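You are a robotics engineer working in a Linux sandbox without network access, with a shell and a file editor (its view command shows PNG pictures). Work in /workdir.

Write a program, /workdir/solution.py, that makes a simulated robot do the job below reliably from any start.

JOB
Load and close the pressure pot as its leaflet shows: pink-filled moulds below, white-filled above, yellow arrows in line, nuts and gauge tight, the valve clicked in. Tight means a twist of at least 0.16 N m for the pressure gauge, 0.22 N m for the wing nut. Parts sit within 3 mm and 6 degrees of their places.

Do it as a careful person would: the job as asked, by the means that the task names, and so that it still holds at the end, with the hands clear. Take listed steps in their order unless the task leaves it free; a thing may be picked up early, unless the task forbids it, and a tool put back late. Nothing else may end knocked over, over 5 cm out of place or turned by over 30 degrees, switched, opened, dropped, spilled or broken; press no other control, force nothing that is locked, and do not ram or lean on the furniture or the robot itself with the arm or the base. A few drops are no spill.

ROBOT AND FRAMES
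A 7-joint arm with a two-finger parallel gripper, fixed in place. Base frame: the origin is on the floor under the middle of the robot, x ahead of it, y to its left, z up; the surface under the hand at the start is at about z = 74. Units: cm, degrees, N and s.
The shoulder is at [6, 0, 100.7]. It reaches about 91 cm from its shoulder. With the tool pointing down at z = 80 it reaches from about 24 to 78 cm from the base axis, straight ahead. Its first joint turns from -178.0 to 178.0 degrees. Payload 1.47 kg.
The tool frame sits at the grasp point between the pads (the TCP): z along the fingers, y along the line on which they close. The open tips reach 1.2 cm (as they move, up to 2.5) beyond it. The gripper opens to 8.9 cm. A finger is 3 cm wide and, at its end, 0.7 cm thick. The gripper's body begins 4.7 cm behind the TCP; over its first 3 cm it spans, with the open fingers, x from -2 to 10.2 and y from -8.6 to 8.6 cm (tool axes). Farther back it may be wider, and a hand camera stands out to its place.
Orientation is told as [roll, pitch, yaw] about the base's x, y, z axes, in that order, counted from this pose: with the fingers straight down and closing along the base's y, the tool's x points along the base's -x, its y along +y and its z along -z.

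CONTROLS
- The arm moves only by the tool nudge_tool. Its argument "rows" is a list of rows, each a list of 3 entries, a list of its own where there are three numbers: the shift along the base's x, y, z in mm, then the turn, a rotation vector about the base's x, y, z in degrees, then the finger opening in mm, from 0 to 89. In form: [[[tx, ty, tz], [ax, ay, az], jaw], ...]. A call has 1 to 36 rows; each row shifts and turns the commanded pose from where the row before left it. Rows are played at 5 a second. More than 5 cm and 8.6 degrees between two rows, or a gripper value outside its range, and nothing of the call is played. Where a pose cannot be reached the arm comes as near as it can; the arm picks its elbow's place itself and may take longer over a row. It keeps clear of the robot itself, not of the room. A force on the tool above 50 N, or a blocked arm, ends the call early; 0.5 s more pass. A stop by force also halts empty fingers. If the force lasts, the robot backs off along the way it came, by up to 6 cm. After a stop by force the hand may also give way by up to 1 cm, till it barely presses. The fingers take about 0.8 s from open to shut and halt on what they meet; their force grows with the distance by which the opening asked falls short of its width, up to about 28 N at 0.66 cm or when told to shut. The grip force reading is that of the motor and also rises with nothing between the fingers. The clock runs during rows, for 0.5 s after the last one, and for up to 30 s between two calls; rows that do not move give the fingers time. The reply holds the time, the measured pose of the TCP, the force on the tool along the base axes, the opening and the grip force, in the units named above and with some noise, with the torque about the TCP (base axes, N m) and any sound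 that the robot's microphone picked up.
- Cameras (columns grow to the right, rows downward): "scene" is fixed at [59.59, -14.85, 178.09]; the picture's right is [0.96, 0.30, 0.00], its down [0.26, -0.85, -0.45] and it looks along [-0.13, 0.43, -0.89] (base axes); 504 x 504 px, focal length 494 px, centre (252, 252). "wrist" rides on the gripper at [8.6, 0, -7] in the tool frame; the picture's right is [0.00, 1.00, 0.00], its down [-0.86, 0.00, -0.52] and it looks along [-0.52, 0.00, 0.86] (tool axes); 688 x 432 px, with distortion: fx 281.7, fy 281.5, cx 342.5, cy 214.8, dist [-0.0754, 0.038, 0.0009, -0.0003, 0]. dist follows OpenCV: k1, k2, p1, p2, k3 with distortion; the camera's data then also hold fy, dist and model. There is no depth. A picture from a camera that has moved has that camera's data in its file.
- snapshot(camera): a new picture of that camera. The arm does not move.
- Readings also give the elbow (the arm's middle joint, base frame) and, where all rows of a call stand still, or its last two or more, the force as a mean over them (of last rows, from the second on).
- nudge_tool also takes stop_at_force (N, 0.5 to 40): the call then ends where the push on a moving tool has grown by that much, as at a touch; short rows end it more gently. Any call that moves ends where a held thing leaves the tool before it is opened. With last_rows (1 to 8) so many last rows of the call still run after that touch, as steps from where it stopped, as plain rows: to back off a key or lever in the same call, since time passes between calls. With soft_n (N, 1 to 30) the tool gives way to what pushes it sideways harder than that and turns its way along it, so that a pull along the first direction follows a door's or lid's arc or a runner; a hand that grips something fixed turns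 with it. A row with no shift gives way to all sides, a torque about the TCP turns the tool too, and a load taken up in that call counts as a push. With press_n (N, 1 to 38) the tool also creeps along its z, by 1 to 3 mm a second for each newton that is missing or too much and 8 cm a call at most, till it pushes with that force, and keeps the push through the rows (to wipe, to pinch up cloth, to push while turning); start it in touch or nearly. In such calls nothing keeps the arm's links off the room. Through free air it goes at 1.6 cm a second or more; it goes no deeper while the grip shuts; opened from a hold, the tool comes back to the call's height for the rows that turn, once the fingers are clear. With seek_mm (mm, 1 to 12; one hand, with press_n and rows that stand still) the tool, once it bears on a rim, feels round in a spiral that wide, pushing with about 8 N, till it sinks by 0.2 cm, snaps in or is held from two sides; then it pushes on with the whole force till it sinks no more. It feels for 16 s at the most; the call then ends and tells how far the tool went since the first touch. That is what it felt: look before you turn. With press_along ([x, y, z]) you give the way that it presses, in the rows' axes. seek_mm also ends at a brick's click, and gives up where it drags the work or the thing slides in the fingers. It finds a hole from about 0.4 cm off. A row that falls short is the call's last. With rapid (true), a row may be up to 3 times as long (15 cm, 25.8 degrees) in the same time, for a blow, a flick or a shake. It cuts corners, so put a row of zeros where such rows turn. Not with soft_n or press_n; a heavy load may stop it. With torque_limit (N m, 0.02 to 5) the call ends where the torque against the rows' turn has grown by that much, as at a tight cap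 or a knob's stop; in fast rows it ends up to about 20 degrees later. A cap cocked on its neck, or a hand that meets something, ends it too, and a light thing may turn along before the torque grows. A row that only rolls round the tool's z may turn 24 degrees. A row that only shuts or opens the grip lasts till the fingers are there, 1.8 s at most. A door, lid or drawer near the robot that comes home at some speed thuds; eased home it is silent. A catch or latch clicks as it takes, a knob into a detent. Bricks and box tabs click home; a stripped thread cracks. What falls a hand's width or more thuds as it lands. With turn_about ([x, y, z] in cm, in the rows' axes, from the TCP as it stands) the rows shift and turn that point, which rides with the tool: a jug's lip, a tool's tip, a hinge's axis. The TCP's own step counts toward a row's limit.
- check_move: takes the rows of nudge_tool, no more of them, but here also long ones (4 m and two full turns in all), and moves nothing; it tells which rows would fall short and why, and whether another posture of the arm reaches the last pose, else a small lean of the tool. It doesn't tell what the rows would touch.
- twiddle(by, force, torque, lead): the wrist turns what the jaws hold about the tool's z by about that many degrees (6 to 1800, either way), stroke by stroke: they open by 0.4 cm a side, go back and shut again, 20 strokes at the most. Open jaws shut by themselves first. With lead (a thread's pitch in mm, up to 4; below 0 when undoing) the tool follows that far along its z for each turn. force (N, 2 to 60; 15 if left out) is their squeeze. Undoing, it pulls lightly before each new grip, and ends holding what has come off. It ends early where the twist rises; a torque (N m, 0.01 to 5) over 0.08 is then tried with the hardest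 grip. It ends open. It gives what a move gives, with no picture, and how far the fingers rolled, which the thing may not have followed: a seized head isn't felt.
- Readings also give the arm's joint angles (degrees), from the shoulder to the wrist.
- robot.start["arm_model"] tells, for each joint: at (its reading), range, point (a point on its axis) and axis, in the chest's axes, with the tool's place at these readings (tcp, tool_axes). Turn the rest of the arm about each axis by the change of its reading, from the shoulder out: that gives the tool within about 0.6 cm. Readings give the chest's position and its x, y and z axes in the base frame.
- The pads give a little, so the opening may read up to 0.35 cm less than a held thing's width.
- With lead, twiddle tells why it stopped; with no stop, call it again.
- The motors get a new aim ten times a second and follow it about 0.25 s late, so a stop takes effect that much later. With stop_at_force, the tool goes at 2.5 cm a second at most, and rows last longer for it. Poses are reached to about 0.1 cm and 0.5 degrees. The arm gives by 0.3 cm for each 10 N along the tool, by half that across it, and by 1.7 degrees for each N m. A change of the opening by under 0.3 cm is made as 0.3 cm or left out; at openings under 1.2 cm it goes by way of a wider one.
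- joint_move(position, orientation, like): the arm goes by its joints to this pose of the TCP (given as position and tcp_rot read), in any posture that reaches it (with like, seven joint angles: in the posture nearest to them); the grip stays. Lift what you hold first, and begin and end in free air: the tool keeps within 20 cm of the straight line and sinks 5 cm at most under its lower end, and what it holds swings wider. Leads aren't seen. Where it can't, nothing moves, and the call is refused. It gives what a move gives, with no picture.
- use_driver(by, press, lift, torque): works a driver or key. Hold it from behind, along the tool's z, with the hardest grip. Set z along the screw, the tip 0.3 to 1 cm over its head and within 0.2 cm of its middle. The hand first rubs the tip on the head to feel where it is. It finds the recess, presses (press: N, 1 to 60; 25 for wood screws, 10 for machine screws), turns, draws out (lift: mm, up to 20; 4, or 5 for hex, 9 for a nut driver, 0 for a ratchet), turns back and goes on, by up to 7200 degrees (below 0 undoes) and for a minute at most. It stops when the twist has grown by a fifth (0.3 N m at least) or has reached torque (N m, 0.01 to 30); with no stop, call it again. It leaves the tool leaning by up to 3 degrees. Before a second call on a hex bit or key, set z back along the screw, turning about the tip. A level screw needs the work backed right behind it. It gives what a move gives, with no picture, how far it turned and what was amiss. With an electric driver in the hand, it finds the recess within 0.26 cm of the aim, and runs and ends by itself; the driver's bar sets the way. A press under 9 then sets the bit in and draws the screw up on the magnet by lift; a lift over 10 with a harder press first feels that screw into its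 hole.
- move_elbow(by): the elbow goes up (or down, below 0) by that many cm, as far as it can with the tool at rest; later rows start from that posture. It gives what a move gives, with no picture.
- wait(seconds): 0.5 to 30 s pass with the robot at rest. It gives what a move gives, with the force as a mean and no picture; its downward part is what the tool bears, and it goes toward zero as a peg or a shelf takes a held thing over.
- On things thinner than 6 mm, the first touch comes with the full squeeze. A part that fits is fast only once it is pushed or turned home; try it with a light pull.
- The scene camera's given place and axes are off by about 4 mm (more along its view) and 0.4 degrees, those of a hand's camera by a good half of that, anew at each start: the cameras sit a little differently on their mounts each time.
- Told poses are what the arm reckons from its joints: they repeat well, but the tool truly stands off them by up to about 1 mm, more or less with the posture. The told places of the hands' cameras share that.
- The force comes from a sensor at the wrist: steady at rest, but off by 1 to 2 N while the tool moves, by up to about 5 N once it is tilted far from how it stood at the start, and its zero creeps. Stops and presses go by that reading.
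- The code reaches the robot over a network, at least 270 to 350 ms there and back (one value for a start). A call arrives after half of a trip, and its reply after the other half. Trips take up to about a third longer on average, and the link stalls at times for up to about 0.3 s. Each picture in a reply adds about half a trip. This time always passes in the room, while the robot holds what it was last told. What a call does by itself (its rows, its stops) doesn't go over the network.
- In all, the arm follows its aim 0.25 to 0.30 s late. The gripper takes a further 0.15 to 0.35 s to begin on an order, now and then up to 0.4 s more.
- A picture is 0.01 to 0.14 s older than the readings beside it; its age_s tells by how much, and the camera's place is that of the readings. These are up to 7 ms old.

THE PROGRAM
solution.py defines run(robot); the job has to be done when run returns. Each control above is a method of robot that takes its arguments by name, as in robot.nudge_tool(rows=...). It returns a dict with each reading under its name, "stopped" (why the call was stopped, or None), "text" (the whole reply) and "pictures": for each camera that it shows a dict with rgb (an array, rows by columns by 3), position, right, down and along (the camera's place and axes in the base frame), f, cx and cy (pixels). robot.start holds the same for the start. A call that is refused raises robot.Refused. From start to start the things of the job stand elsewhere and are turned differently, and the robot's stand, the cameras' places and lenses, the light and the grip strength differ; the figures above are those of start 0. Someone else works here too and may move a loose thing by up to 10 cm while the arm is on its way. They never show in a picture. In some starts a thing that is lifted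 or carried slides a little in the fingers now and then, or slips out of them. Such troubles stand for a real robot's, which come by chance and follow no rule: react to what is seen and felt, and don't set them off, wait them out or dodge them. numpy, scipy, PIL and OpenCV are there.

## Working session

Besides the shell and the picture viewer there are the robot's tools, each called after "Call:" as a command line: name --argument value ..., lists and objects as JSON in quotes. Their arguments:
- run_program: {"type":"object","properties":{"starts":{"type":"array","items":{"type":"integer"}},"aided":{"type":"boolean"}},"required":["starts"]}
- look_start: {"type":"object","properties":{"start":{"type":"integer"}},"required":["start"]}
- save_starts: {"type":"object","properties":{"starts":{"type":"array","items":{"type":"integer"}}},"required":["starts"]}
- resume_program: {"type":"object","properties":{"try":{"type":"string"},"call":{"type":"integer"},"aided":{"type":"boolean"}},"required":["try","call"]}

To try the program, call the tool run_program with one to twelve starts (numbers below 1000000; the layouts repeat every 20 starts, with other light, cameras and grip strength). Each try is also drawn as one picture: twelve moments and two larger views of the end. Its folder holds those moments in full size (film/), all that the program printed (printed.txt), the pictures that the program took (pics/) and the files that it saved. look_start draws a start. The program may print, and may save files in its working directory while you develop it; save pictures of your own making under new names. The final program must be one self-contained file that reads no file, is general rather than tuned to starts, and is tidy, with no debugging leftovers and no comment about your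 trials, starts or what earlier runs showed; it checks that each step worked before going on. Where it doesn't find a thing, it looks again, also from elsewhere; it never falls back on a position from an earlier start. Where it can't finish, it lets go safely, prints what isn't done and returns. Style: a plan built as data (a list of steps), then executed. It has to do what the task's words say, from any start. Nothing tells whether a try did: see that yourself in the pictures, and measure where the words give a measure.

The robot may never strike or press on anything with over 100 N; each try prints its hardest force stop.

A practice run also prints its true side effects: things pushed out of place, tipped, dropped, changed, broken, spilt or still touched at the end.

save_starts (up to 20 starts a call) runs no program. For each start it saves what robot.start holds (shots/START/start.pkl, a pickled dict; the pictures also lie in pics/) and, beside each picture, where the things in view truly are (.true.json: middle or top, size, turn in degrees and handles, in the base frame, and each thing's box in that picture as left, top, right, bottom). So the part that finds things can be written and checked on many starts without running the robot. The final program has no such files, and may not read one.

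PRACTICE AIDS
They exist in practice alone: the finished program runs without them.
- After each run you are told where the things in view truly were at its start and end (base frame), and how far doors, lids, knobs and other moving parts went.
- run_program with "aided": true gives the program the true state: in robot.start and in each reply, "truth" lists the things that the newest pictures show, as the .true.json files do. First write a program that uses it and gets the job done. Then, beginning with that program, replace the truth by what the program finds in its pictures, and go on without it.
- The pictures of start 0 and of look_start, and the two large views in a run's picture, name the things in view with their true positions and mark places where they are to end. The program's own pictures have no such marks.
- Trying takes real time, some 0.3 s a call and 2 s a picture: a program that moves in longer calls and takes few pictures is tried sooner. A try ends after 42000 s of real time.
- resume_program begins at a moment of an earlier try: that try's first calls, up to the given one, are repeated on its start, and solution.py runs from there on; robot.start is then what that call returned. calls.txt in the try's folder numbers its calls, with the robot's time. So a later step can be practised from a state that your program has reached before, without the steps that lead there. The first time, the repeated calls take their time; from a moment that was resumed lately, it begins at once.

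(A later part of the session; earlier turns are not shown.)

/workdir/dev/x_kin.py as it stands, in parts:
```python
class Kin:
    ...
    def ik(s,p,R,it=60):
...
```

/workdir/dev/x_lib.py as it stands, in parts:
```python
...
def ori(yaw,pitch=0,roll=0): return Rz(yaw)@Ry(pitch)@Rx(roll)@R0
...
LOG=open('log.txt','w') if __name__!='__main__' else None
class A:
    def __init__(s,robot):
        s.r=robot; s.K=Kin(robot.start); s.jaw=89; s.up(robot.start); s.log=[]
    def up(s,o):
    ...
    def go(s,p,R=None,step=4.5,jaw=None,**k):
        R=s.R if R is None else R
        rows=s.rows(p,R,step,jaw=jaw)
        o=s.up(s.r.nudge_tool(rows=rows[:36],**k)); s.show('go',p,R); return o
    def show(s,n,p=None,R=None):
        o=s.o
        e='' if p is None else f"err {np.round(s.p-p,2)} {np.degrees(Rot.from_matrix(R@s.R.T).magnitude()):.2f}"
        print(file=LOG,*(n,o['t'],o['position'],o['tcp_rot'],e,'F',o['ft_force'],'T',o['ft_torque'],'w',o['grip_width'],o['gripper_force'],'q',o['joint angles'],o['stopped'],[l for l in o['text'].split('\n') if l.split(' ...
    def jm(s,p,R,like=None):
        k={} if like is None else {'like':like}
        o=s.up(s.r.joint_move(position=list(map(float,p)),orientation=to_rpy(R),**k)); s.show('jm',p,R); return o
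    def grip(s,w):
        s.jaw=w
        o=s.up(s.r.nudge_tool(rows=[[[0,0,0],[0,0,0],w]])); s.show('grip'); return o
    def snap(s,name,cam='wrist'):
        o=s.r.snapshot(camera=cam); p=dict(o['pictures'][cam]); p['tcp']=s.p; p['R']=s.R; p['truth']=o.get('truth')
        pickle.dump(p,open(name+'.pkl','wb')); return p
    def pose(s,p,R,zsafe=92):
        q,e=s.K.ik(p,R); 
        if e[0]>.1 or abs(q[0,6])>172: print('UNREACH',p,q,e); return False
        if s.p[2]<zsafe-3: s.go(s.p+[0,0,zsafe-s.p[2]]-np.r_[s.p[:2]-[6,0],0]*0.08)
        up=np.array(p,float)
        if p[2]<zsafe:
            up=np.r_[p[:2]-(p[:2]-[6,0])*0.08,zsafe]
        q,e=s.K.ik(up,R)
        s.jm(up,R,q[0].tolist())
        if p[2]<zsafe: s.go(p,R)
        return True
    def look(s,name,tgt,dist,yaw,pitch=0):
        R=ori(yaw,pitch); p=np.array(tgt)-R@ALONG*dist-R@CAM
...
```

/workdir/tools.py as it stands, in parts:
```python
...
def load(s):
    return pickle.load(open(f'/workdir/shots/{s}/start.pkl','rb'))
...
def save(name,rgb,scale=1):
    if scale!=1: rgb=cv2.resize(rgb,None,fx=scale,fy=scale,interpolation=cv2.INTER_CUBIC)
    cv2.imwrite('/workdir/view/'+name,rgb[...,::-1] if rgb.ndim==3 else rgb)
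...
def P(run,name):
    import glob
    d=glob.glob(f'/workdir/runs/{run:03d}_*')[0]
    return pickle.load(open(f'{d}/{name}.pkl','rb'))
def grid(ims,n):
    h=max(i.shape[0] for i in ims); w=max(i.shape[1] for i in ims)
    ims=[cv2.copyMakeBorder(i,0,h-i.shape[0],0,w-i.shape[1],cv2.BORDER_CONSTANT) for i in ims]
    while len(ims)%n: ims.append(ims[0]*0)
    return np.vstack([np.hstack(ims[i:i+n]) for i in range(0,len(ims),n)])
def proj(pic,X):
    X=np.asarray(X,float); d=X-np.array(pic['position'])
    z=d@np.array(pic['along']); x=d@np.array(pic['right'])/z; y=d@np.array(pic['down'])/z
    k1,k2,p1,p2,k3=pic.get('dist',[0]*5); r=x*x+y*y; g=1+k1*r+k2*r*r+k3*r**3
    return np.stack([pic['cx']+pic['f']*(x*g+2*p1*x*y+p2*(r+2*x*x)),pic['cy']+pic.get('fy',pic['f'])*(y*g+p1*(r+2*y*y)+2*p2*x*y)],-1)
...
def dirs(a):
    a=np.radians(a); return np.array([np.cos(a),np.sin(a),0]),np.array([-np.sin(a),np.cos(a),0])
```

View /workdir/view/a.png

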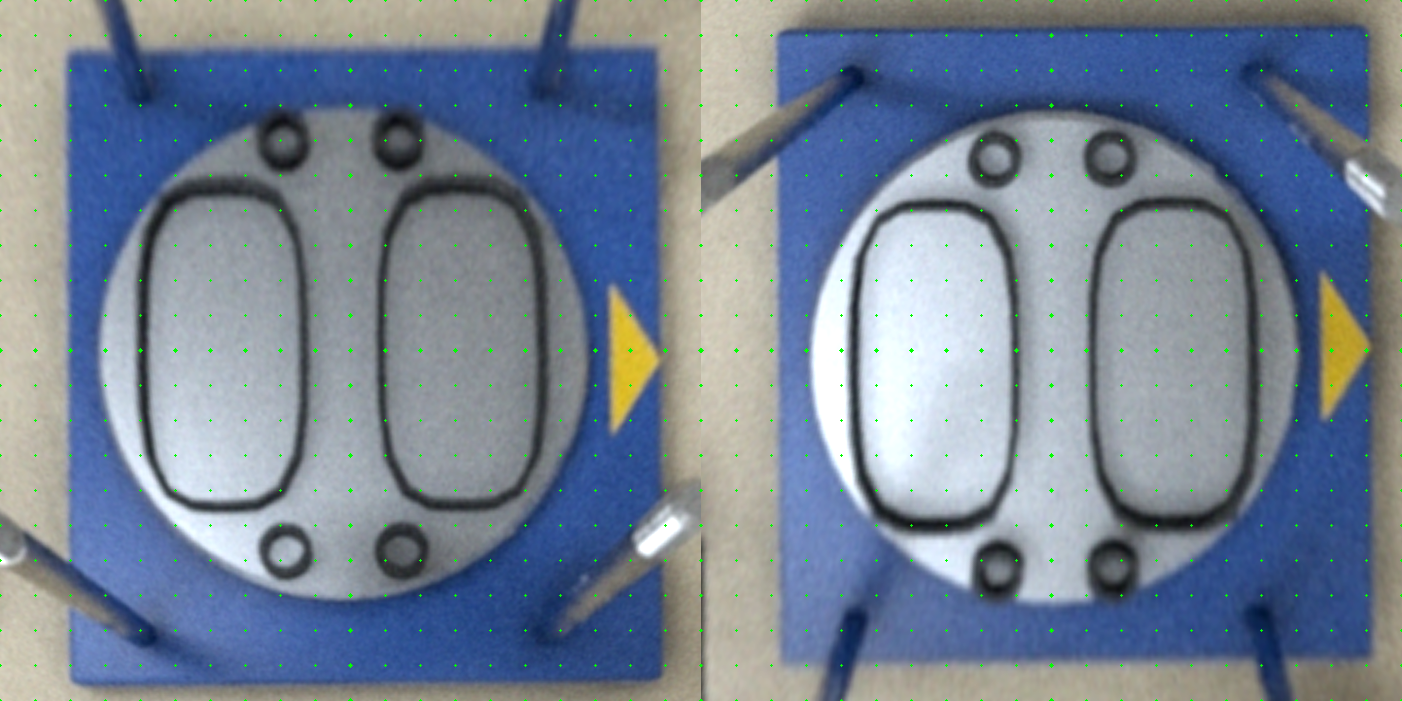

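```bash
cd /workdir && cat > dev/geo_fit.py <<'E'
import sys; sys.path.insert(0,'/workdir')
from tools import *
from scipy.spatial.transform import Rotation as Rot
from scipy.optimize import least_squares
from scipy.ndimage import map_coordinates, gaussian_filter
CH={'blue':(-1,0,1),'yellow':(.5,.5,-1),'light':(1/3,1/3,1/3),'dark':(-1/3,-1/3,-1/3),'mag':(.5,-1,.5),'red':(1,-1,0),'nblue':(1,0,-1)}
def corr(p,h):
    q=dict(p); A=np.array([p['right'],p['down'],p['along']]).T
    A=Rot.from_matrix(A).as_matrix()
    q['position']=np.array(p['position'])+A@h[:3]; A=A@Rot.from_rotvec(np.radians(h[3:6])).as_matrix()
    q['right'],q['down'],q['along']=A.T; return q
def circ(x,y,r,n=24,inn=False):
    a=np.arange(n)*2*np.pi/n; N=np.c_[np.cos(a),np.sin(a)]; return np.array([x,y])+r*N,(-N if inn else N)
def poly(V,k=10):
    V=np.array(V,float); P=[];N=[]
    for a,b in zip(V,np.roll(V,-1,0)):
        t=np.linspace(.15,.85,k)[:,None]; d=(b-a)/np.linalg.norm(b-a); P.append(a+t*(b-a)); N.append(np.tile([d[1],-d[0]],(k,1)))
    return np.vstack(P),np.vstack(N)
def sup(x,y,a,b,e,n=40,inn=False,off=0):
    t=(np.arange(n)+.5)*2*np.pi/n; d=np.c_[a**.5*np.cos(t),b**.5*np.sin(t)]
    r=(np.abs(d[:,0]/a)**e+np.abs(d[:,1]/b)**e)**(-1/e); P=d*r[:,None]
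    N=np.sign(P)*np.abs(P/[a,b])**(e-1)/[a,b]; N/=np.linalg.norm(N,axis=1)[:,None]
    return P+[x,y]+off*N,(-N if inn else N)
def pts(model,g,pic):
    out=[]
    for (x,y,yaw),cs in model(g):
        ex,ey=dirs(yaw)
        for (Pt,N),z0,z1,ch in cs:
            X=np.array([x,y,0])+Pt[:,:1]*ex+Pt[:,1:]*ey; Nn=N[:,:1]*ex+N[:,1:]*ey
            f=((pic['position']-X)*Nn).sum(1)>0
            X[:,2]=74+np.where(f,z0,z1); out.append((X,Nn,ch))
    return out
def fit(model,g,free,pics,ranges=(6,4,3,2,2),draw=None):
    g=dict(g)
    H=lambda g:np.array([g[f'h{i}'] for i in range(6)])
    for rng in ranges:
        obs=[]
        for p in pics:
            q=corr(p,H(g)); o=[]
            dark=cv2.dilate(cv2.morphologyEx((cv2.blur(p['rgb'],(5,5)).max(2)<45).astype(np.uint8),cv2.MORPH_OPEN,np.ones((15,15))),np.ones((13,13))); dark[:245]=0; dark[400:]=1
            for X,N,ch in pts(model,g,q):
                im=gaussian_filter(p['rgb'].astype(float)@np.array(CH[ch]),.6)
                uv=proj(q,X); T=np.cross([0,0,1],N); tt=proj(q,X+.01*T)-uv; n=np.c_[tt[:,1],-tt[:,0]]; n/=np.linalg.norm(n,axis=1)[:,None]
                n*=np.sign(((proj(q,X+.01*N)-uv)*n).sum(1))[:,None]
                s=np.arange(-rng-1,rng+1.01,.25); S=uv[:,None]+s[None,:,None]*n[:,None]; t2=np.c_[-n[:,1],n[:,0]][:,None]
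                v=sum(map_coordinates(im,[(S+k*t2)[...,1],(S+k*t2)[...,0]],order=1) for k in (-1,0,1))/3
                d=v[:,:-8]-v[:,8:]; k=d.argmax(1); ok=(k>0)&(k<d.shape[1]-1)&(d.max(1)>8)&(uv[:,0]>8)&(uv[:,0]<680)&(uv[:,1]>8)&(uv[:,1]<424)&((X-q['position'])@q['along']>3)
                ok&=dark[np.clip(uv[:,1],0,431).astype(int),np.clip(uv[:,0],0,687).astype(int)]==0
                o.append((uv+s[4:-4][k][:,None]*n,n,ok))
            obs.append(o)
        def res(x):
            gg=dict(g); gg.update(zip(free,x)); r=[]
            for p,o in zip(pics,obs):
                q=corr(p,H(gg))
                for (X,N,ch),(e,n,ok) in zip(pts(model,gg,q),o): r.append(((proj(q,X)-e)*n).sum(1)[ok])
            return np.concatenate(r+[(x-x0)*.5])
        x0=np.array([g[k] for k in free],float)
        s=least_squares(res,x0,loss='cauchy',f_scale=max(.5,rng/5),diff_step=None,max_nfev=15); g.update(zip(free,s.x))
    print('n',len(s.fun),'med',np.median(np.abs(s.fun)).round(3)); print({k:round(float(g[k]),3) for k in free})
    if draw:
        ims=[]
        for p,o in zip(pics,obs):
            q=corr(p,H(g)); im=np.clip(p['rgb']*1.4,0,255).astype(np.uint8)
            for (X,N,ch),(e,n,ok) in zip(pts(model,g,q),o):
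                for u,k in zip(proj(q,X),ok):
                    if np.abs(u).max()<2000: cv2.circle(im,tuple(np.round(u).astype(int).tolist()),0,(0,255,0) if k else (255,0,0),-1)
            ims.append(im)
        save(draw,grid(ims,2))
    return g
def base(g):
    c=[(poly([(-g['bx0'],-g['by']),(g['bx1'],-g['by']),(g['bx1'],g['by']),(-g['bx0'],g['by'])]),0,g['bz'],'blue'),
       (poly([(g['ta0'],-g['taw']),(g['ta1'],0),(g['ta0'],g['taw'])],5),g['bz'],g['bz'],'yellow'),
       (circ(0,0,g['dr'],48),g['bz'],g['dz'],'nblue')]
    for s in (1,-1):
        c+=[(sup(s*g['mx'],0,g['ma'],g['mb'],g['me'],off=g['mt']),g['dz'],g['mz'],'dark'),(sup(s*g['mx'],0,g['ma'],g['mb'],g['me'],inn=True),g['dz'],g['mz'],'dark')]
        for t in (1,-1): c+=[(circ(s*g['sx'],t*g['sy'],g['so'],12),g['dz'],g['sz'],'dark'),(circ(s*g['sx'],t*g['sy'],g['si'],12,True),g['dz'],g['sz'],'dark')]
    return [((g['x'],g['y'],g['yaw']),c)]
def lid(g):
    c=[(poly([(-g['lx'],-g['ly']),(g['lx'],-g['ly']),(g['lx'],g['ly']),(-g['lx'],g['ly'])]),0,g['lz'],'blue'),
       (poly([(g['la0'],-g['law']),(g['la1'],0),(g['la0'],g['law'])],5),g['lz'],g['lz'],'yellow'),
       (circ(0,0,g['kr']),g['lz'],g['kz'],'nblue')]
    for s in (1,-1):
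        c+=[(circ(0,s*g['py'],g['pr']),g['pz'],g['pz'],'yellow'),(circ(0,s*g['py'],g['pi' if s>0 else 'pi2'],12,True),g['pz'],g['pz'],'yellow')]
        for t in (1,-1): c+=[(circ(s*g['hx'],t*g['hy'],g['hr'],12,True),0,g['lz'],'blue')]
    return [((g['x2'],g['y2'],g['yaw2']),c)]
def shelf(g):
    c=[(circ(0,0,g['fr'],48),g['fz0'],g['fz'],'blue'),(circ(0,0,g['fk']),g['fz'],g['fkz'],'dark')]
    for s in (1,-1):
        c+=[(sup(s*g['fmx'],0,g['fma'],g['fmb'],g['fme'],off=g['fmt']),g['fz'],g['fmz'],'dark'),(sup(s*g['fmx'],0,g['fma'],g['fmb'],g['fme'],inn=True),g['fz'],g['fmz'],'dark')]
    return [((g['x3'],g['y3'],g['yaw3']),c)]
if __name__=='__main__':
    h={f'h{i}':0 for i in range(6)}
    gb=dict(x=47.38,y=48.88,yaw=45,bx0=8,bx1=9.2,by=9.2,bz=.7,ta0=7.7,ta1=9.2,taw=2.2,dr=7,dz=1.2,mx=3.4,ma=2.1,mb=4.3,me=3.5,mt=.25,mz=1.5,sx=1.65,sy=5.8,so=.78,si=.48,sz=1.6)
    gl=dict(x2=50.1,y2=17,yaw2=134,lx=8,ly=9.2,lz=.5,la0=6.5,la1=8,law=2.2,kr=1.1,kz=2.9,py=4.6,pr=.95,pz=1.9,pi=.42,pi2=.42,hx=5.8,hy=7.9,hr=.47)
    pb=[P(5,'base0'),P(5,'base1'),P(5,'base2'),P(3,'base1')]; pl=[P(5,'lid0'),P(5,'lid1'),P(3,'lid0'),P(3,'lid1')]
    g=fit(base,{**h,**gb},list(h)+['x','y','yaw'],pb,(6,4))
    g=fit(base,g,list(h)+[k for k in gb if k not in('by','bx0','bx1')],pb,(3,2,2),draw='a.png')
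    g=fit(lid,{**g,**gl},['x2','y2','yaw2','hx','hy','py','lz'],pl,(8,6))
    g=fit(lid,g,list(gl),pl,(4,3,2),draw='b.png')
    gs=dict(x3=17.4,y3=48.1,yaw3=44,fr=6.6,fz0=3,fz=3.4,fk=.6,fkz=5.8,fmx=3.2,fma=2.1,fmb=4.3,fme=3.5,fmt=.25,fmz=3.7)
    ps=[P(5,'shelf0'),P(5,'shelf1'),P(3,'shelf0'),P(3,'shelf1')]
    g=fit(shelf,{**g,**gs},list(gs),ps,(5,4,3,2,2),draw='c.png')
    pickle.dump(g,open('/workdir/dev/g0.pkl','wb'))
E
time python3 dev/geo_fit.py
```

```text
n 1426 med 0.746
{'h0': -0.08, 'h1': -0.086, 'h2': -0.061, 'h3': -0.249, 'h4': -0.175, 'h5': 0.346, 'x': 47.465, 'y': 48.791, 'yaw': 45.046}
n 1440 med 0.249
{'h0': -0.127, 'h1': 0.116, 'h2': -0.474, 'h3': -0.361, 'h4': -0.056, 'h5': 0.328, 'x': 47.419, 'y': 48.742, 'yaw': 45.093, 'bz': 1.18, 'ta0': 7.783, 'ta1': 9.161, 'taw': 2.356, 'dr': 6.942, 'dz': 1.765, 'mx': 3.344, 'ma': 2.151, 'mb': 4.374, 'me': 3.257, 'mt': 0.231, 'mz': 2.082, 'sx': 1.621, 'sy': 5.77, 'so': 0.731, 'si': 0.461, 'sz': 2.101}
n 756 med 0.952
{'x2': 50.176, 'y2': 16.894, 'yaw2': 133.465, 'hx': 5.923, 'hy': 7.955, 'py': 4.692, 'lz': 0.578}
n 730 med 0.365
{'x2': 50.186, 'y2': 16.909, 'yaw2': 133.381, 'lx': 8.124, 'ly': 9.368, 'lz': 0.459, 'la0': 6.665, 'la1': 8.083, 'law': 2.302, 'kr': 1.187, 'kz': 2.701, 'py': 4.701, 'pr': 0.914, 'pz': 1.874, 'pi': 0.392, 'pi2': 0.376, 'hx': 5.933, 'hy': 7.981, 'hr': 0.493}
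n 835 med 0.264
{'x3': 17.443, 'y3': 47.989, 'yaw3': 43.428, 'fr': 6.715, 'fz0': 2.823, 'fz': 2.927, 'fk': 0.625, 'fkz': 5.658, 'fmx': 3.36, 'fma': 2.166, 'fmb': 4.426, 'fme': 3.233, 'fmt': 0.234, 'fmz': 3.247}
real	0m11.207s
user	0m16.800s
sys	0m0.257s
```

```bash
cd /workdir && cat > dev/geo2.py <<'E'
from geo_fit import *
g=pickle.load(open('/workdir/dev/g0.pkl','rb'))
g.update(lx=8,ly=9.2,fr=6.6,h2=0,bz=.8,dz=1.4,mz=1.7,sz=1.7,lz=.7,kz=2.9,pz=2.1,fz=3.2,fz0=2.9,fmz=3.5,fkz=5.8)
pb=[P(5,'base0'),P(5,'base1'),P(5,'base2'),P(3,'base1')]; pl=[P(5,'lid0'),P(5,'lid1'),P(3,'lid0'),P(3,'lid1')];ps=[P(5,'shelf0'),P(5,'shelf1'),P(3,'shelf0'),P(3,'shelf1')]
for p in pb: p['m']=base
for p in pl: p['m']=lid
for p in ps: p['m']=shelf
import geo_fit
old=geo_fit.pts
geo_fit.pts=lambda m,g,pic: old(pic['m'],g,pic)
free=[k for k in g if k not in('by','bx0','bx1','lx','ly','fr')]
g=fit(None,g,free,pb+pl+ps,(4,3,2,2))
pickle.dump(g,open('/workdir/dev/g1.pkl','wb'))
fit(None,g,['x'],pb,(2,),draw='a.png')
E
cd dev; time python3 geo2.py
```

```text
n 2990 med 0.249
{'h0': -0.236, 'h1': 0.21, 'h2': -0.169, 'h3': -0.047, 'h4': 0.205, 'h5': -0.041, 'x': 47.428, 'y': 48.75, 'yaw': 45.521, 'bz': 0.938, 'ta0': 7.759, 'ta1': 9.167, 'taw': 2.275, 'dr': 6.845, 'dz': 1.698, 'mx': 3.306, 'ma': 2.124, 'mb': 4.323, 'me': 3.249, 'mt': 0.233, 'mz': 1.998, 'sx': 1.601, 'sy': 5.703, 'so': 0.725, 'si': 0.454, 'sz': 2.023, 'x2': 50.196, 'y2': 16.9, 'yaw2': 133.97, 'lz': 0.465, 'la0': 6.538, 'la1': 7.921, 'law': 2.267, 'kr': 1.166, 'kz': 2.685, 'py': 4.602, 'pr': 0.897, 'pz': 1.883, 'pi': 0.384, 'pi2': 0.374, 'hx': 5.834, 'hy': 7.835, 'hr': 0.484, 'x3': 17.442, 'y3': 47.999, 'yaw3': 43.895, 'fz0': 2.865, 'fz': 2.911, 'fk': 0.623, 'fkz': 5.591, 'fmx': 3.304, 'fma': 2.13, 'fmb': 4.329, 'fme': 3.24, 'fmt': 0.235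, 'fmz': 3.226}
n 1397 med 0.25
{'x': 47.428}/workdir/dev/geo_fit.py:20: RuntimeWarning: invalid value encountered in scalar power
  t=(np.arange(n)+.5)*2*np.pi/n; d=np.c_[a**.5*np.cos(t),b**.5*np.sin(t)]

real	0m27.940s
user	0m31.811s
sys	0m0.086s
```

View /workdir/view/a.png

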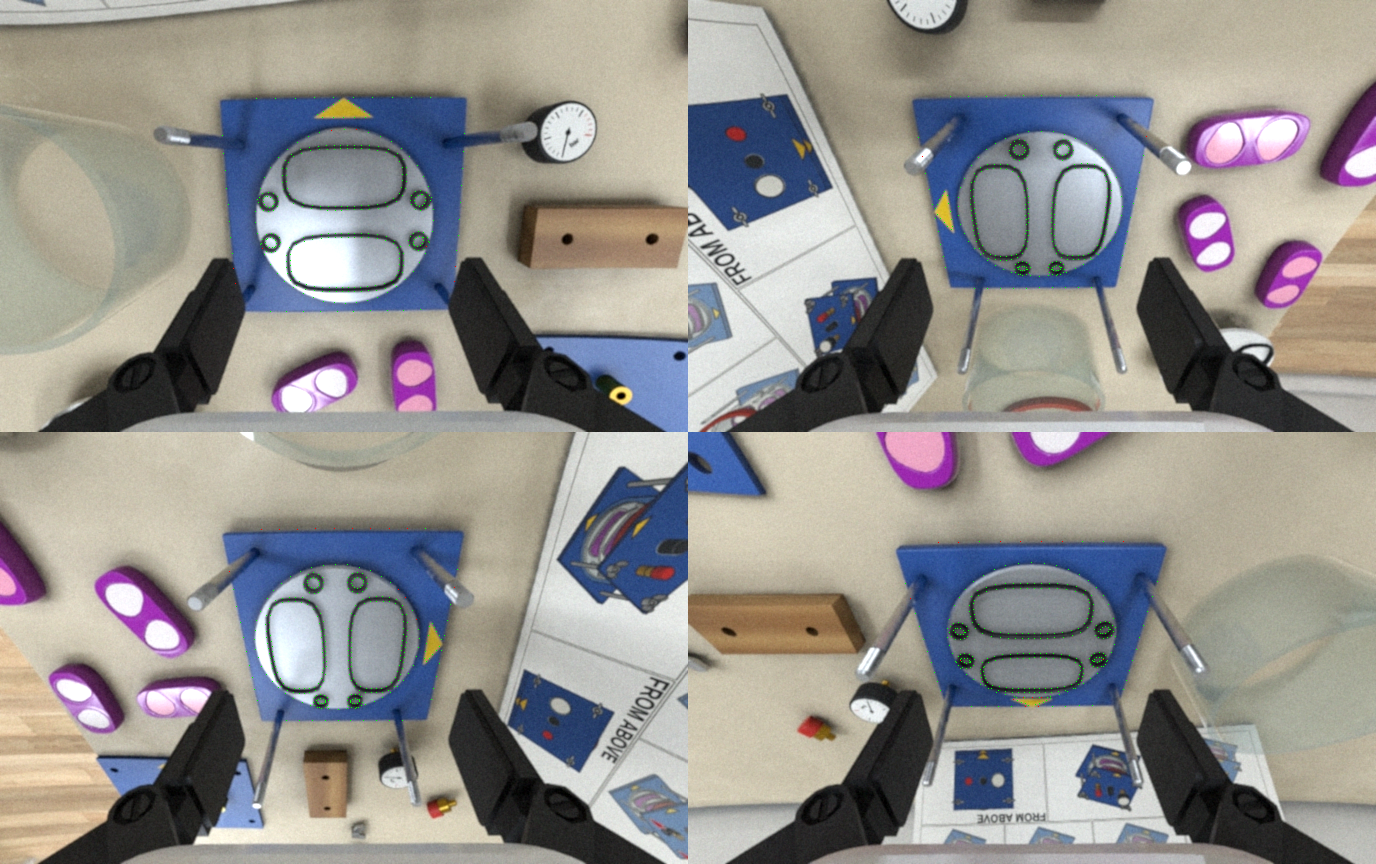

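```bash
cd /workdir && python3 - <<'E'
s=open('dev/x_lib.py').read()
s=s.replace("Kin(robot.start)","Kin(robot.start if 'arm_model' in robot.start else pickle.load(open('/workdir/shots/0/start.pkl','rb')))")
s=s.replace("s.jaw=89; s.up(robot.start)","s.jaw=89 if robot.start['gripper_force']<5 else 0; s.up(robot.start)")
i=s.index("    def show("); j=s.index("    def jm(")
s=s[:i]+'''    def show(s,n,p=None,R=None):
        o=s.o; s.n=getattr(s,'n',0)+1
        e='' if p is None else f"e{np.round(s.p-p,2).tolist()} {np.degrees(Rot.from_matrix(R@s.R.T).magnitude()):.2f}"
        ex=[l for l in o['text'].split('\\n') if l.split(':')[0] not in ('t','position','tcp_rot','ft_force','ft_torque','grip_width','gripper_force','joint angles','elbow','chest position','chest axes',"joints allow a turn about the tool's z of",'mean force')]
        print(f"{s.n} {n} {o['t']} {o['position']} {e} F{o['ft_force']} T{o['ft_torque']} w{o['grip_width']}/{o['gripper_force']} {ex or ''}".replace(', ',','),file=LOG,flush=True)
    def say(s,*a): print(*a,file=LOG,flush=True)
    def fine(s,p,R=None,n=2):
        R=s.R if R is None else R
        for i in range(n+1):
            if np.linalg.norm(s.p-p)<.025 and np.degrees(Rot.from_matrix(R@s.R.T).magnitude())<.12: break
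            s.go(p,R)
    def down(s,d,f=4,step=.1):
        return s.go(s.p-[0,0,d],step=step,stop_at_force=f)
    def tr(s,*names):
        o=s.r.snapshot(camera='scene'); s.n+=1
        s.say([(t['name'],t['centre'],t['yaw'],t['tilt']) for t in o['truth'] if any(n in t['name'] for n in names)])
    def travel(s,p,R,z=95):
        def up(p):
            r=p[:2]-[6,0]; n=np.linalg.norm(r); return np.r_[[6,0]+r*min(1,67/n),z]
        if s.p[2]<z-2: s.go(up(s.p))
        u=up(np.array(p,float)); q,e=s.K.ik(u,R)
        assert e[0]<.1 and abs(q[0,6])<172,(q,e)
        s.jm(u,R,q[0].tolist()); s.go(p,R)
'''+s[j:]
s=s.replace("p['truth']=o.get('truth')","p['truth']=o.get('truth'); p['w']=o['grip_width']; s.n=getattr(s,'n',0)+1")
s+='''
def tip(w): return 1.2+np.sqrt(5.5**2-(w/2-.9)**2)-4.204
def dirs(a):
    a=np.radians(a); return np.array([np.cos(a),np.sin(a),0]),np.array([-np.sin(a),np.cos(a),0])
Z=np.array([0,0,1.])
'''
open('dev/x_lib.py','w').write(s)
E
cat dev/x_lib.py dev/x_kin.py > solution.py; cat >> solution.py <<'E'
def run(robot):
    a=A(robot)
    B=np.array([47.43,48.75,74]); by=45.5; bx,bY=dirs(by); off=np.array([.05,-.1,0])
    def mould(name,c,yaw,side,z,shift,pyaw):
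        c=np.r_[c,74]+off; R=ori(yaw); p=c+Z*(.5+tip(3.9))+R[:,0]*shift
        a.travel(p+Z*4,R); a.grip(55); a.fine(p+Z*3,R); a.snap(name+'_pre'); a.fine(p,R); a.grip(35); a.go(p+Z*3); a.snap(name+'_held')
        R=ori(pyaw); p=B+side*3.3*bx+Z*(z+.5+tip(3.9))+R[:,0]*shift
        a.travel(p+Z*2,R); a.fine(p+Z*.8,R); a.snap(name+'_over'); a.down(1.2); a.grip(45); a.go(p+Z*6); a.snap(name+'_done'); a.tr(name[:4])
    mould('pink1',[23.3,36.2],-40+180,1,1.75,0,by+90)
    mould('pink2',[40.7,33.2],52+180,-1,1.75,0,by+90)
    R=ori(43.9+180); p=np.array([17.44,48.0,74+3.8+tip(1.2)])
    a.travel(p+Z*4,R); a.grip(30); a.fine(p+Z*3,R); a.snap('shelf_pre'); a.fine(p,R); a.grip(0); a.go(p+Z*3); a.snap('shelf_held')
    R=ori(by+180); p=B+Z*(1.75+3.8+tip(1.2))
    a.travel(p+Z*3,R,98); a.fine(p+Z*.8,R); a.snap('shelf_over'); a.down(1.2); a.grip(30); a.go(p+Z*6); a.snap('shelf_done'); a.tr('shelf')
    mould('white1',[34.1,26.1],-42+180,1,4.75,-2.3,by+90)
    mould('white2',[34.3,39.7],-16+180,-1,4.75,-2.3,by+90)
    u=dirs(240)[0]; c=np.array([33.2,63.6,74])+off; R=ori(150); p=c+u*7.35+Z*(5.5+2.45)
    a.travel(p+Z*4,R); a.grip(25); a.fine(p+Z*3,R); a.snap('barrel_pre'); a.fine(p,R); a.grip(0); a.go(p+Z*3); a.snap('barrel_held')
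    R=ori(by+90); p=B-bx*7.35+Z*(1+5.5+2.45)
    a.travel(p+Z*11,R,96); a.fine(p+Z*6,R); a.snap('barrel_high'); a.fine(p+Z*1.5,R); a.snap('barrel_over'); a.down(2); a.grip(20); a.go(p+Z*6); a.snap('barrel_done'); a.tr('barrel')
    u=dirs(262)[0]; c=np.array([16.2,77.1,74])+off; R=ori(172); p=c+u*7.4+Z*(.15+2.49)
    a.travel(p+Z*4,R); a.grip(35); a.fine(p+Z*3,R); a.snap('seal_pre'); a.fine(p,R); a.grip(0); a.go(p+Z*3); a.snap('seal_held')
    R=ori(by+90); p=B-bx*7.4+Z*(8.5+.15+2.49)
    a.travel(p+Z*4,R,96); a.fine(p+Z*.6,R); a.snap('seal_over'); a.down(1.8); a.snap('seal_down'); a.grip(28); a.go(p+Z*6); a.snap('seal_done'); a.tr('seal')
    R=ori(134); p=np.array([50.2,16.9,74+.8+2.49])
    a.travel(p+Z*4,R); a.grip(38); a.fine(p+Z*3,R); a.snap('lid_pre'); a.fine(p,R); a.grip(0); a.go(p+Z*3); a.snap('lid_held')
    R=ori(by); p=B+Z*(10.8+.8+2.49)
    a.tr('lid')
E
```

```text
(no output)
```

Call:
run_program --starts '[0]' --aided true

```text
start 0: the program crashed; ended at 12 s after 7 calls; force stops 0; side effects: none; picture: runs/006_start0/film.png
truly, at the start (base frame, cm): pressure pot base middle [47.8, 49.3, 79.4], turned 135.0 degrees; pot shelf middle [17.4, 48.1, 76.9], turned -46.0 degrees; pink-filled mould middle [23.3, 36.2, 74.8], turned -40.0 degrees; pink-filled mould middle [40.7, 33.2, 74.8], turned 52.0 degrees; white-filled mould middle [34.1, 26.1, 74.8], turned -42.0 degrees; white-filled mould middle [34.3, 39.7, 74.8], turned -16.0 degrees; pot barrel middle [33.2, 63.6, 77.7], turned 42.0 degrees; pot seal middle [16.2, 77.1, 74.5], turned 152.0 degrees; pot lid middle [50.1, 17.0, 75.4], turned -136.0 degrees; pressure gauge middle [62.6, 42.8, 75.8], turned -6.0 degrees; air valve middle [75.5, 40.7, 75.1],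 turned -19.0 degrees; wing nut middle [63.9, -2.7, 74.8], turned 30.0 degrees; wing nut middle [72.8, 27.5, 74.8], turned 137.0 degrees; wing nut middle [60.5, 3.6, 74.8], turned 104.0 degrees; wing nut middle [77.7, 22.8, 74.8], turned 2.0 degrees; drilled block middle [61.2, 32.9, 74.9], turned -45.0 degrees
truly, at the end (base frame, cm): pressure pot base middle [47.8, 49.3, 79.4], turned 135.0 degrees; pot shelf middle [17.4, 48.1, 76.9], turned -46.0 degrees; pink-filled mould middle [23.3, 36.2, 74.8], turned -40.0 degrees; pink-filled mould middle [40.7, 33.2, 74.8], turned 52.0 degrees; white-filled mould middle [34.1, 26.1, 74.8], turned -42.0 degrees; white-filled mould middle [34.3, 39.7, 74.8], turned -16.0 degrees; pot barrel middle [33.2, 63.6, 77.7], turned 42.0 degrees; pot seal middle [16.2, 77.1, 74.5], turned 152.0 degrees; pot lid middle [50.1, 17.0, 75.4], turned -136.0 degrees; pressure gauge middle [62.6, 42.8, 75.8], turned -6.0 degrees; air valve middle [75.5, 40.7, 75.1], turned -19.0 degrees; wing nut middle [63.9, -2.7, 74.8], turned 30.0 degrees; wing nut middle [72.8, 27.5, 74.8], turned 137.0 degrees; wing nut middle [60.5, 3.6, 74.8], turned 104.0 degrees; wing nut middle [77.7, 22.8, 74.8], turned 2.0 degrees; drilled block middle [61.2, 32.9, 74.9], turned -45.0 degrees
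Traceback (most recent call last):
  File "solution.py", line 115, in run
    mould('pink1',[23.3,36.2],-40+180,1,1.75,0,by+90)
    ~~~~~^^^^^^^^^^^^^^^^^^^^^^^^^^^^^^^^^^^^^^^^^^^^
  File "solution.py", line 112, in mould
    a.travel(p+Z*4,R); a.grip(55); a.fine(p+Z*3,R); a.snap(name+'_pre'); a.fine(p,R); a.grip(35); a.go(p+Z*3); a.snap(name+'_held')
                                                    ~~~~~~^^^^^^^^^^^^^
  File "solution.py", line 57, in snap
    o=s.r.snapshot(camera=cam); p=dict(o['pictures'][cam]); p['tcp']=s.p; p['R']=s.R; p['truth']=o.get('truth'); p['w']=o['grip_width']; s.n=getattr(s,'n',0)+1
                                                                                                                        ~^^^^^^^^^^^^^^
KeyError: 'grip_width'
```

```bash
cd /workdir && sed -i "s/p\['w'\]=o\['grip_width'\]/p['w']=s.o['grip_width']/" dev/x_lib.py solution.py; cat runs/006_start0/log.txt
```

```text
1 jm 5.6 [23.36,36.11,94.97] e[0.01,0.01,-0.03] 0.24 F[-0.1,0.2,-0.1] T[-0.02,-0.02,0.0] w8.89/0.0 
2 go 7.2 [23.33,36.08,80.86] e[-0.02,-0.02,-0.03] 0.36 F[0.1,0.0,-0.3] T[-0.01,0.02,-0.01] w8.89/0.0 
3 grip 8.8 [23.32,36.09,80.88]  F[0.0,-0.1,0.0] T[0.01,0.0,-0.01] w5.47/0.0 
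4 go 9.9 [23.36,36.12,79.92] e[0.01,0.02,0.03] 0.37 F[-0.1,0.2,0.0] T[-0.02,-0.02,0.0] w5.47/0.0 
5 go 10.9 [23.32,36.1,79.93] e[-0.03,0.0,0.04] 0.30 F[-0.1,0.1,-0.1] T[-0.02,-0.01,0.0] w5.47/0.0 
6 go 11.9 [23.32,36.14,79.82] e[-0.03,0.04,-0.07] 0.37 F[0.1,0.2,0.0] T[-0.03,0.01,0.0] w5.47/0.0 
```

Call:
run_program --starts '[0]' --aided true

```text
start 0: the program ran to its end; ended at 263 s after 201 calls; force stops 0; side effects: pot lid is still touched; picture: runs/007_start0/film.png
truly, at the start (base frame, cm): pressure pot base middle [47.8, 49.3, 79.4], turned 135.0 degrees; pot shelf middle [17.4, 48.1, 76.9], turned -46.0 degrees; pink-filled mould middle [23.3, 36.2, 74.8], turned -40.0 degrees; pink-filled mould middle [40.7, 33.2, 74.8], turned 52.0 degrees; white-filled mould middle [34.1, 26.1, 74.8], turned -42.0 degrees; white-filled mould middle [34.3, 39.7, 74.8], turned -16.0 degrees; pot barrel middle [33.2, 63.6, 77.7], turned 42.0 degrees; pot seal middle [16.2, 77.1, 74.5], turned 152.0 degrees; pot lid middle [50.1, 17.0, 75.4], turned -136.0 degrees; pressure gauge middle [62.6, 42.8, 75.8], turned -6.0 degrees; air valve middle [75.5, 40.7, 75.1], turned -19.0 degrees; wing nut middle [63.9, -2.7, 74.8], turned 30.0 degrees; wing nut middle [72.8, 27.5, 74.8], turned 137.0 degrees; wing nut middle [60.5, 3.6, 74.8], turned 104.0 degrees; wing nut middle [77.7, 22.8, 74.8], turned 2.0 degrees; drilled block middle [61.2, 32.9, 74.9], turned -45.0 degrees
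truly, at the end (base frame, cm): pressure pot base middle [47.8, 49.3, 79.4], turned 135.0 degrees; pot shelf middle [47.4, 48.9, 78.7], turned -45.0 degrees; pink-filled mould middle [49.6, 51.2, 76.6], turned -45.0 degrees; white-filled mould middle [49.7, 51.2, 79.6], turned -45.0 degrees; white-filled mould middle [45.0, 46.5, 79.6], turned -44.0 degrees; pot barrel middle [47.3, 48.7, 78.9], turned 28.0 degrees; pot seal middle [47.4, 48.8, 82.5], turned 115.0 degrees; pot lid middle [50.1, 16.9, 78.3], turned -136.0 degrees; pressure gauge middle [62.6, 42.8, 75.8], turned -6.0 degrees; air valve middle [75.5, 40.7, 75.1], turned -19.0 degrees; wing nut middle [63.9, -2.7, 74.8], turned 30.0 degrees; wing nut middle [72.8, 27.5, 74.8], turned 137.0 degrees; wing nut middle [60.5, 3.6, 74.8], turned 104.0 degrees; wing nut middle [77.7, 22.8, 74.8], turned 2.0 degrees; drilled block middle [61.2, 32.9, 74.9], turned -45.0 degrees
```

```bash
cd /workdir && L=runs/007_start0/log.txt; sed -n '7,27p' $L; echo ...; grep -E "\[\(|\['|grip.*/[12][0-9]\." $L | cut -c1-260; python3 -c "
from tools import *
def br(n): return np.clip(P(7,n)['rgb']*1.3,0,255).astype(np.uint8)
save('a.png',grid([br(n) for n in ('pink1_pre','pink1_over','shelf_over','white2_over','barrel_held','barrel_over','seal_held','seal_over','seal_done','lid_held','barrel_done','seal_down')],3),.73)
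"
```

```text
8 go 13.4 [23.42,35.99,76.91] e[0.07,-0.11,0.02] 0.55 F[-0.2,-0.1,-0.2] T[0.01,-0.03,0.0] w5.47/0.0 
9 go 14.4 [23.32,36.15,76.94] e[-0.03,0.05,0.05] 0.30 F[-0.3,-0.2,0.1] T[0.02,-0.04,0.0] w5.47/0.0 
10 go 15.5 [23.39,36.17,76.87] e[0.04,0.07,-0.02] 0.22 F[0.2,0.2,-0.3] T[-0.03,0.02,0.0] w5.47/0.0 
11 grip 17.6 [23.38,36.13,76.84]  F[-0.1,0.0,0.0] T[0.01,-0.02,-0.01] w3.84/13.1 
12 go 18.6 [23.34,36.1,79.95] e[-0.01,0.0,0.06] 0.14 F[0.0,0.2,-0.4] T[-0.02,-0.01,-0.01] w3.84/12.6 
14 go 20.6 [23.33,36.01,94.88] e[-0.01,-0.09,-0.12] 0.14 F[0.1,0.4,-0.8] T[-0.05,0.02,0.0] w3.84/12.4 
15 jm 23.3 [49.59,50.89,95.01] e[0.02,-0.01,0.01] 0.17 F[-0.1,0.1,-0.7] T[-0.02,-0.02,0.0] w3.84/12.7 
16 go 25.1 [49.77,51.07,80.64] e[0.03,-0.03,-0.0] 0.22 F[-0.1,0.2,-0.9] T[-0.03,-0.03,0.01] w3.84/12.7 
17 go 26.2 [49.67,51.08,79.41] e[-0.07,-0.02,-0.03] 0.22 F[-0.3,0.0,-0.7] T[-0.01,-0.05,0.0] w3.84/12.4 
18 go 27.2 [49.82,51.11,79.43] e[0.08,0.01,-0.01] 0.51 F[0.1,0.2,-0.7] T[-0.02,0.02,0.0] w3.84/12.1 
19 go 28.3 [49.66,51.19,79.46] e[-0.08,0.09,0.02] 0.22 F[-0.1,0.0,-0.6] T[-0.01,-0.02,0.0] w3.84/12.8 
21 go 32.3 [49.68,51.14,78.63] e[0.02,-0.05,0.37] 0.10 F[-0.1,0.3,0.7] T[-0.04,-0.03,0.0] w3.84/12.5 ["stopped in row 13: the force on the tool changed by as much as was asked; the commanded pose now lies on the row's line,as far along as the tool got"]
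22 grip 33.8 [49.67,51.14,78.62]  F[-0.1,0.0,0.0] T[-0.01,-0.02,0.0] w4.48/0.0 
23 go 35.1 [49.73,51.04,84.61] e[-0.01,-0.06,-0.03] 0.00 F[-0.2,0.2,-0.2] T[-0.04,-0.02,0.0] w4.48/0.1 
[('pink-filled mould', [49.6, 51.2, 76.6], -45.0, 0), ('pink-filled mould', [40.7, 33.2, 74.8], 52.0, 0)]
26 go 37.5 [49.57,50.93,95.06] e[-0.02,0.05,0.06] 0.10 F[0.0,0.1,0.1] T[-0.02,0.0,0.0] w4.48/0.0 
27 jm 40.6 [40.74,33.07,94.96] e[-0.01,-0.03,-0.04] 0.20 F[-0.2,0.1,-0.1] T[-0.02,-0.03,0.0] w4.48/0.1 
28 go 42.3 [40.76,33.18,80.9] e[0.01,0.08,0.01] 0.22 F[-0.3,0.2,-0.2] T[-0.03,-0.05,0.0] w4.48/0.1 
29 grip 43.7 [40.74,33.18,80.94]  F[-0.1,0.2,-0.2] T[-0.03,-0.02,0.0] w5.47/0.2 
30 go 44.7 [40.77,33.03,79.88] e[0.02,-0.07,-0.01] 0.22 F[-0.1,0.1,-0.2] T[-0.02,-0.02,0.0] w5.47/0.1 
31 go 45.7 [40.68,33.14,79.88] e[-0.07,0.04,-0.01] 0.36 F[0.1,0.1,0.0] T[-0.01,0.01,0.0] w5.47/0.0 
...
11 grip 17.6 [23.38,36.13,76.84]  F[-0.1,0.0,0.0] T[0.01,-0.02,-0.01] w3.84/13.1 
[('pink-filled mould', [49.6, 51.2, 76.6], -45.0, 0), ('pink-filled mould', [40.7, 33.2, 74.8], 52.0, 0)]
37 grip 52.2 [40.79,33.13,76.85]  F[0.1,-0.2,0.1] T[0.02,0.01,0.0] w3.84/12.4 
[('pink-filled mould', [49.6, 51.2, 76.6], -45.0, 0), ('pink-filled mould', [45.2, 46.4, 76.6], -45.0, 0)]
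63 grip 85.0 [17.41,48.0,80.28]  F[0.1,0.2,0.0] T[0.02,0.03,0.0] w1.29/27.9 
[('pot shelf', [47.4, 48.9, 78.7], -45.0, 0)]
89 grip 120.5 [32.45,27.55,76.89]  F[0.0,0.0,0.1] T[0.01,-0.02,0.01] w3.84/12.7 
[('white-filled mould', [49.7, 51.2, 79.6], -45.0, 0), ('white-filled mould', [34.3, 39.7, 74.8], -16.0, 0)]
115 grip 154.8 [32.11,40.17,76.88]  F[-0.1,-0.1,0.1] T[0.02,0.0,0.0] w3.84/12.4 
[('white-filled mould', [49.7, 51.2, 79.6], -45.0, 0), ('white-filled mould', [45.0, 46.5, 79.6], -44.0, 0)]
141 grip 187.6 [29.52,57.15,81.93]  F[0.5,0.0,0.1] T[0.07,0.03,-0.01] w0.76/27.9 
[('pot barrel', [47.3, 48.7, 78.9], 28.0, 0)]
171 grip 226.6 [15.28,69.67,76.62]  F[0.0,-0.1,-0.3] T[-0.01,-0.01,0.0] w1.44/27.9 
[('pot seal', [47.4, 48.8, 82.5], 115.0, 0)]
198 grip 260.5 [50.23,16.92,77.32]  F[-0.5,0.7,0.3] T[0.05,-0.01,0.08] w2.36/28.0 
[('pot lid', [50.1, 16.9, 78.3], -136.0, 0)]
```

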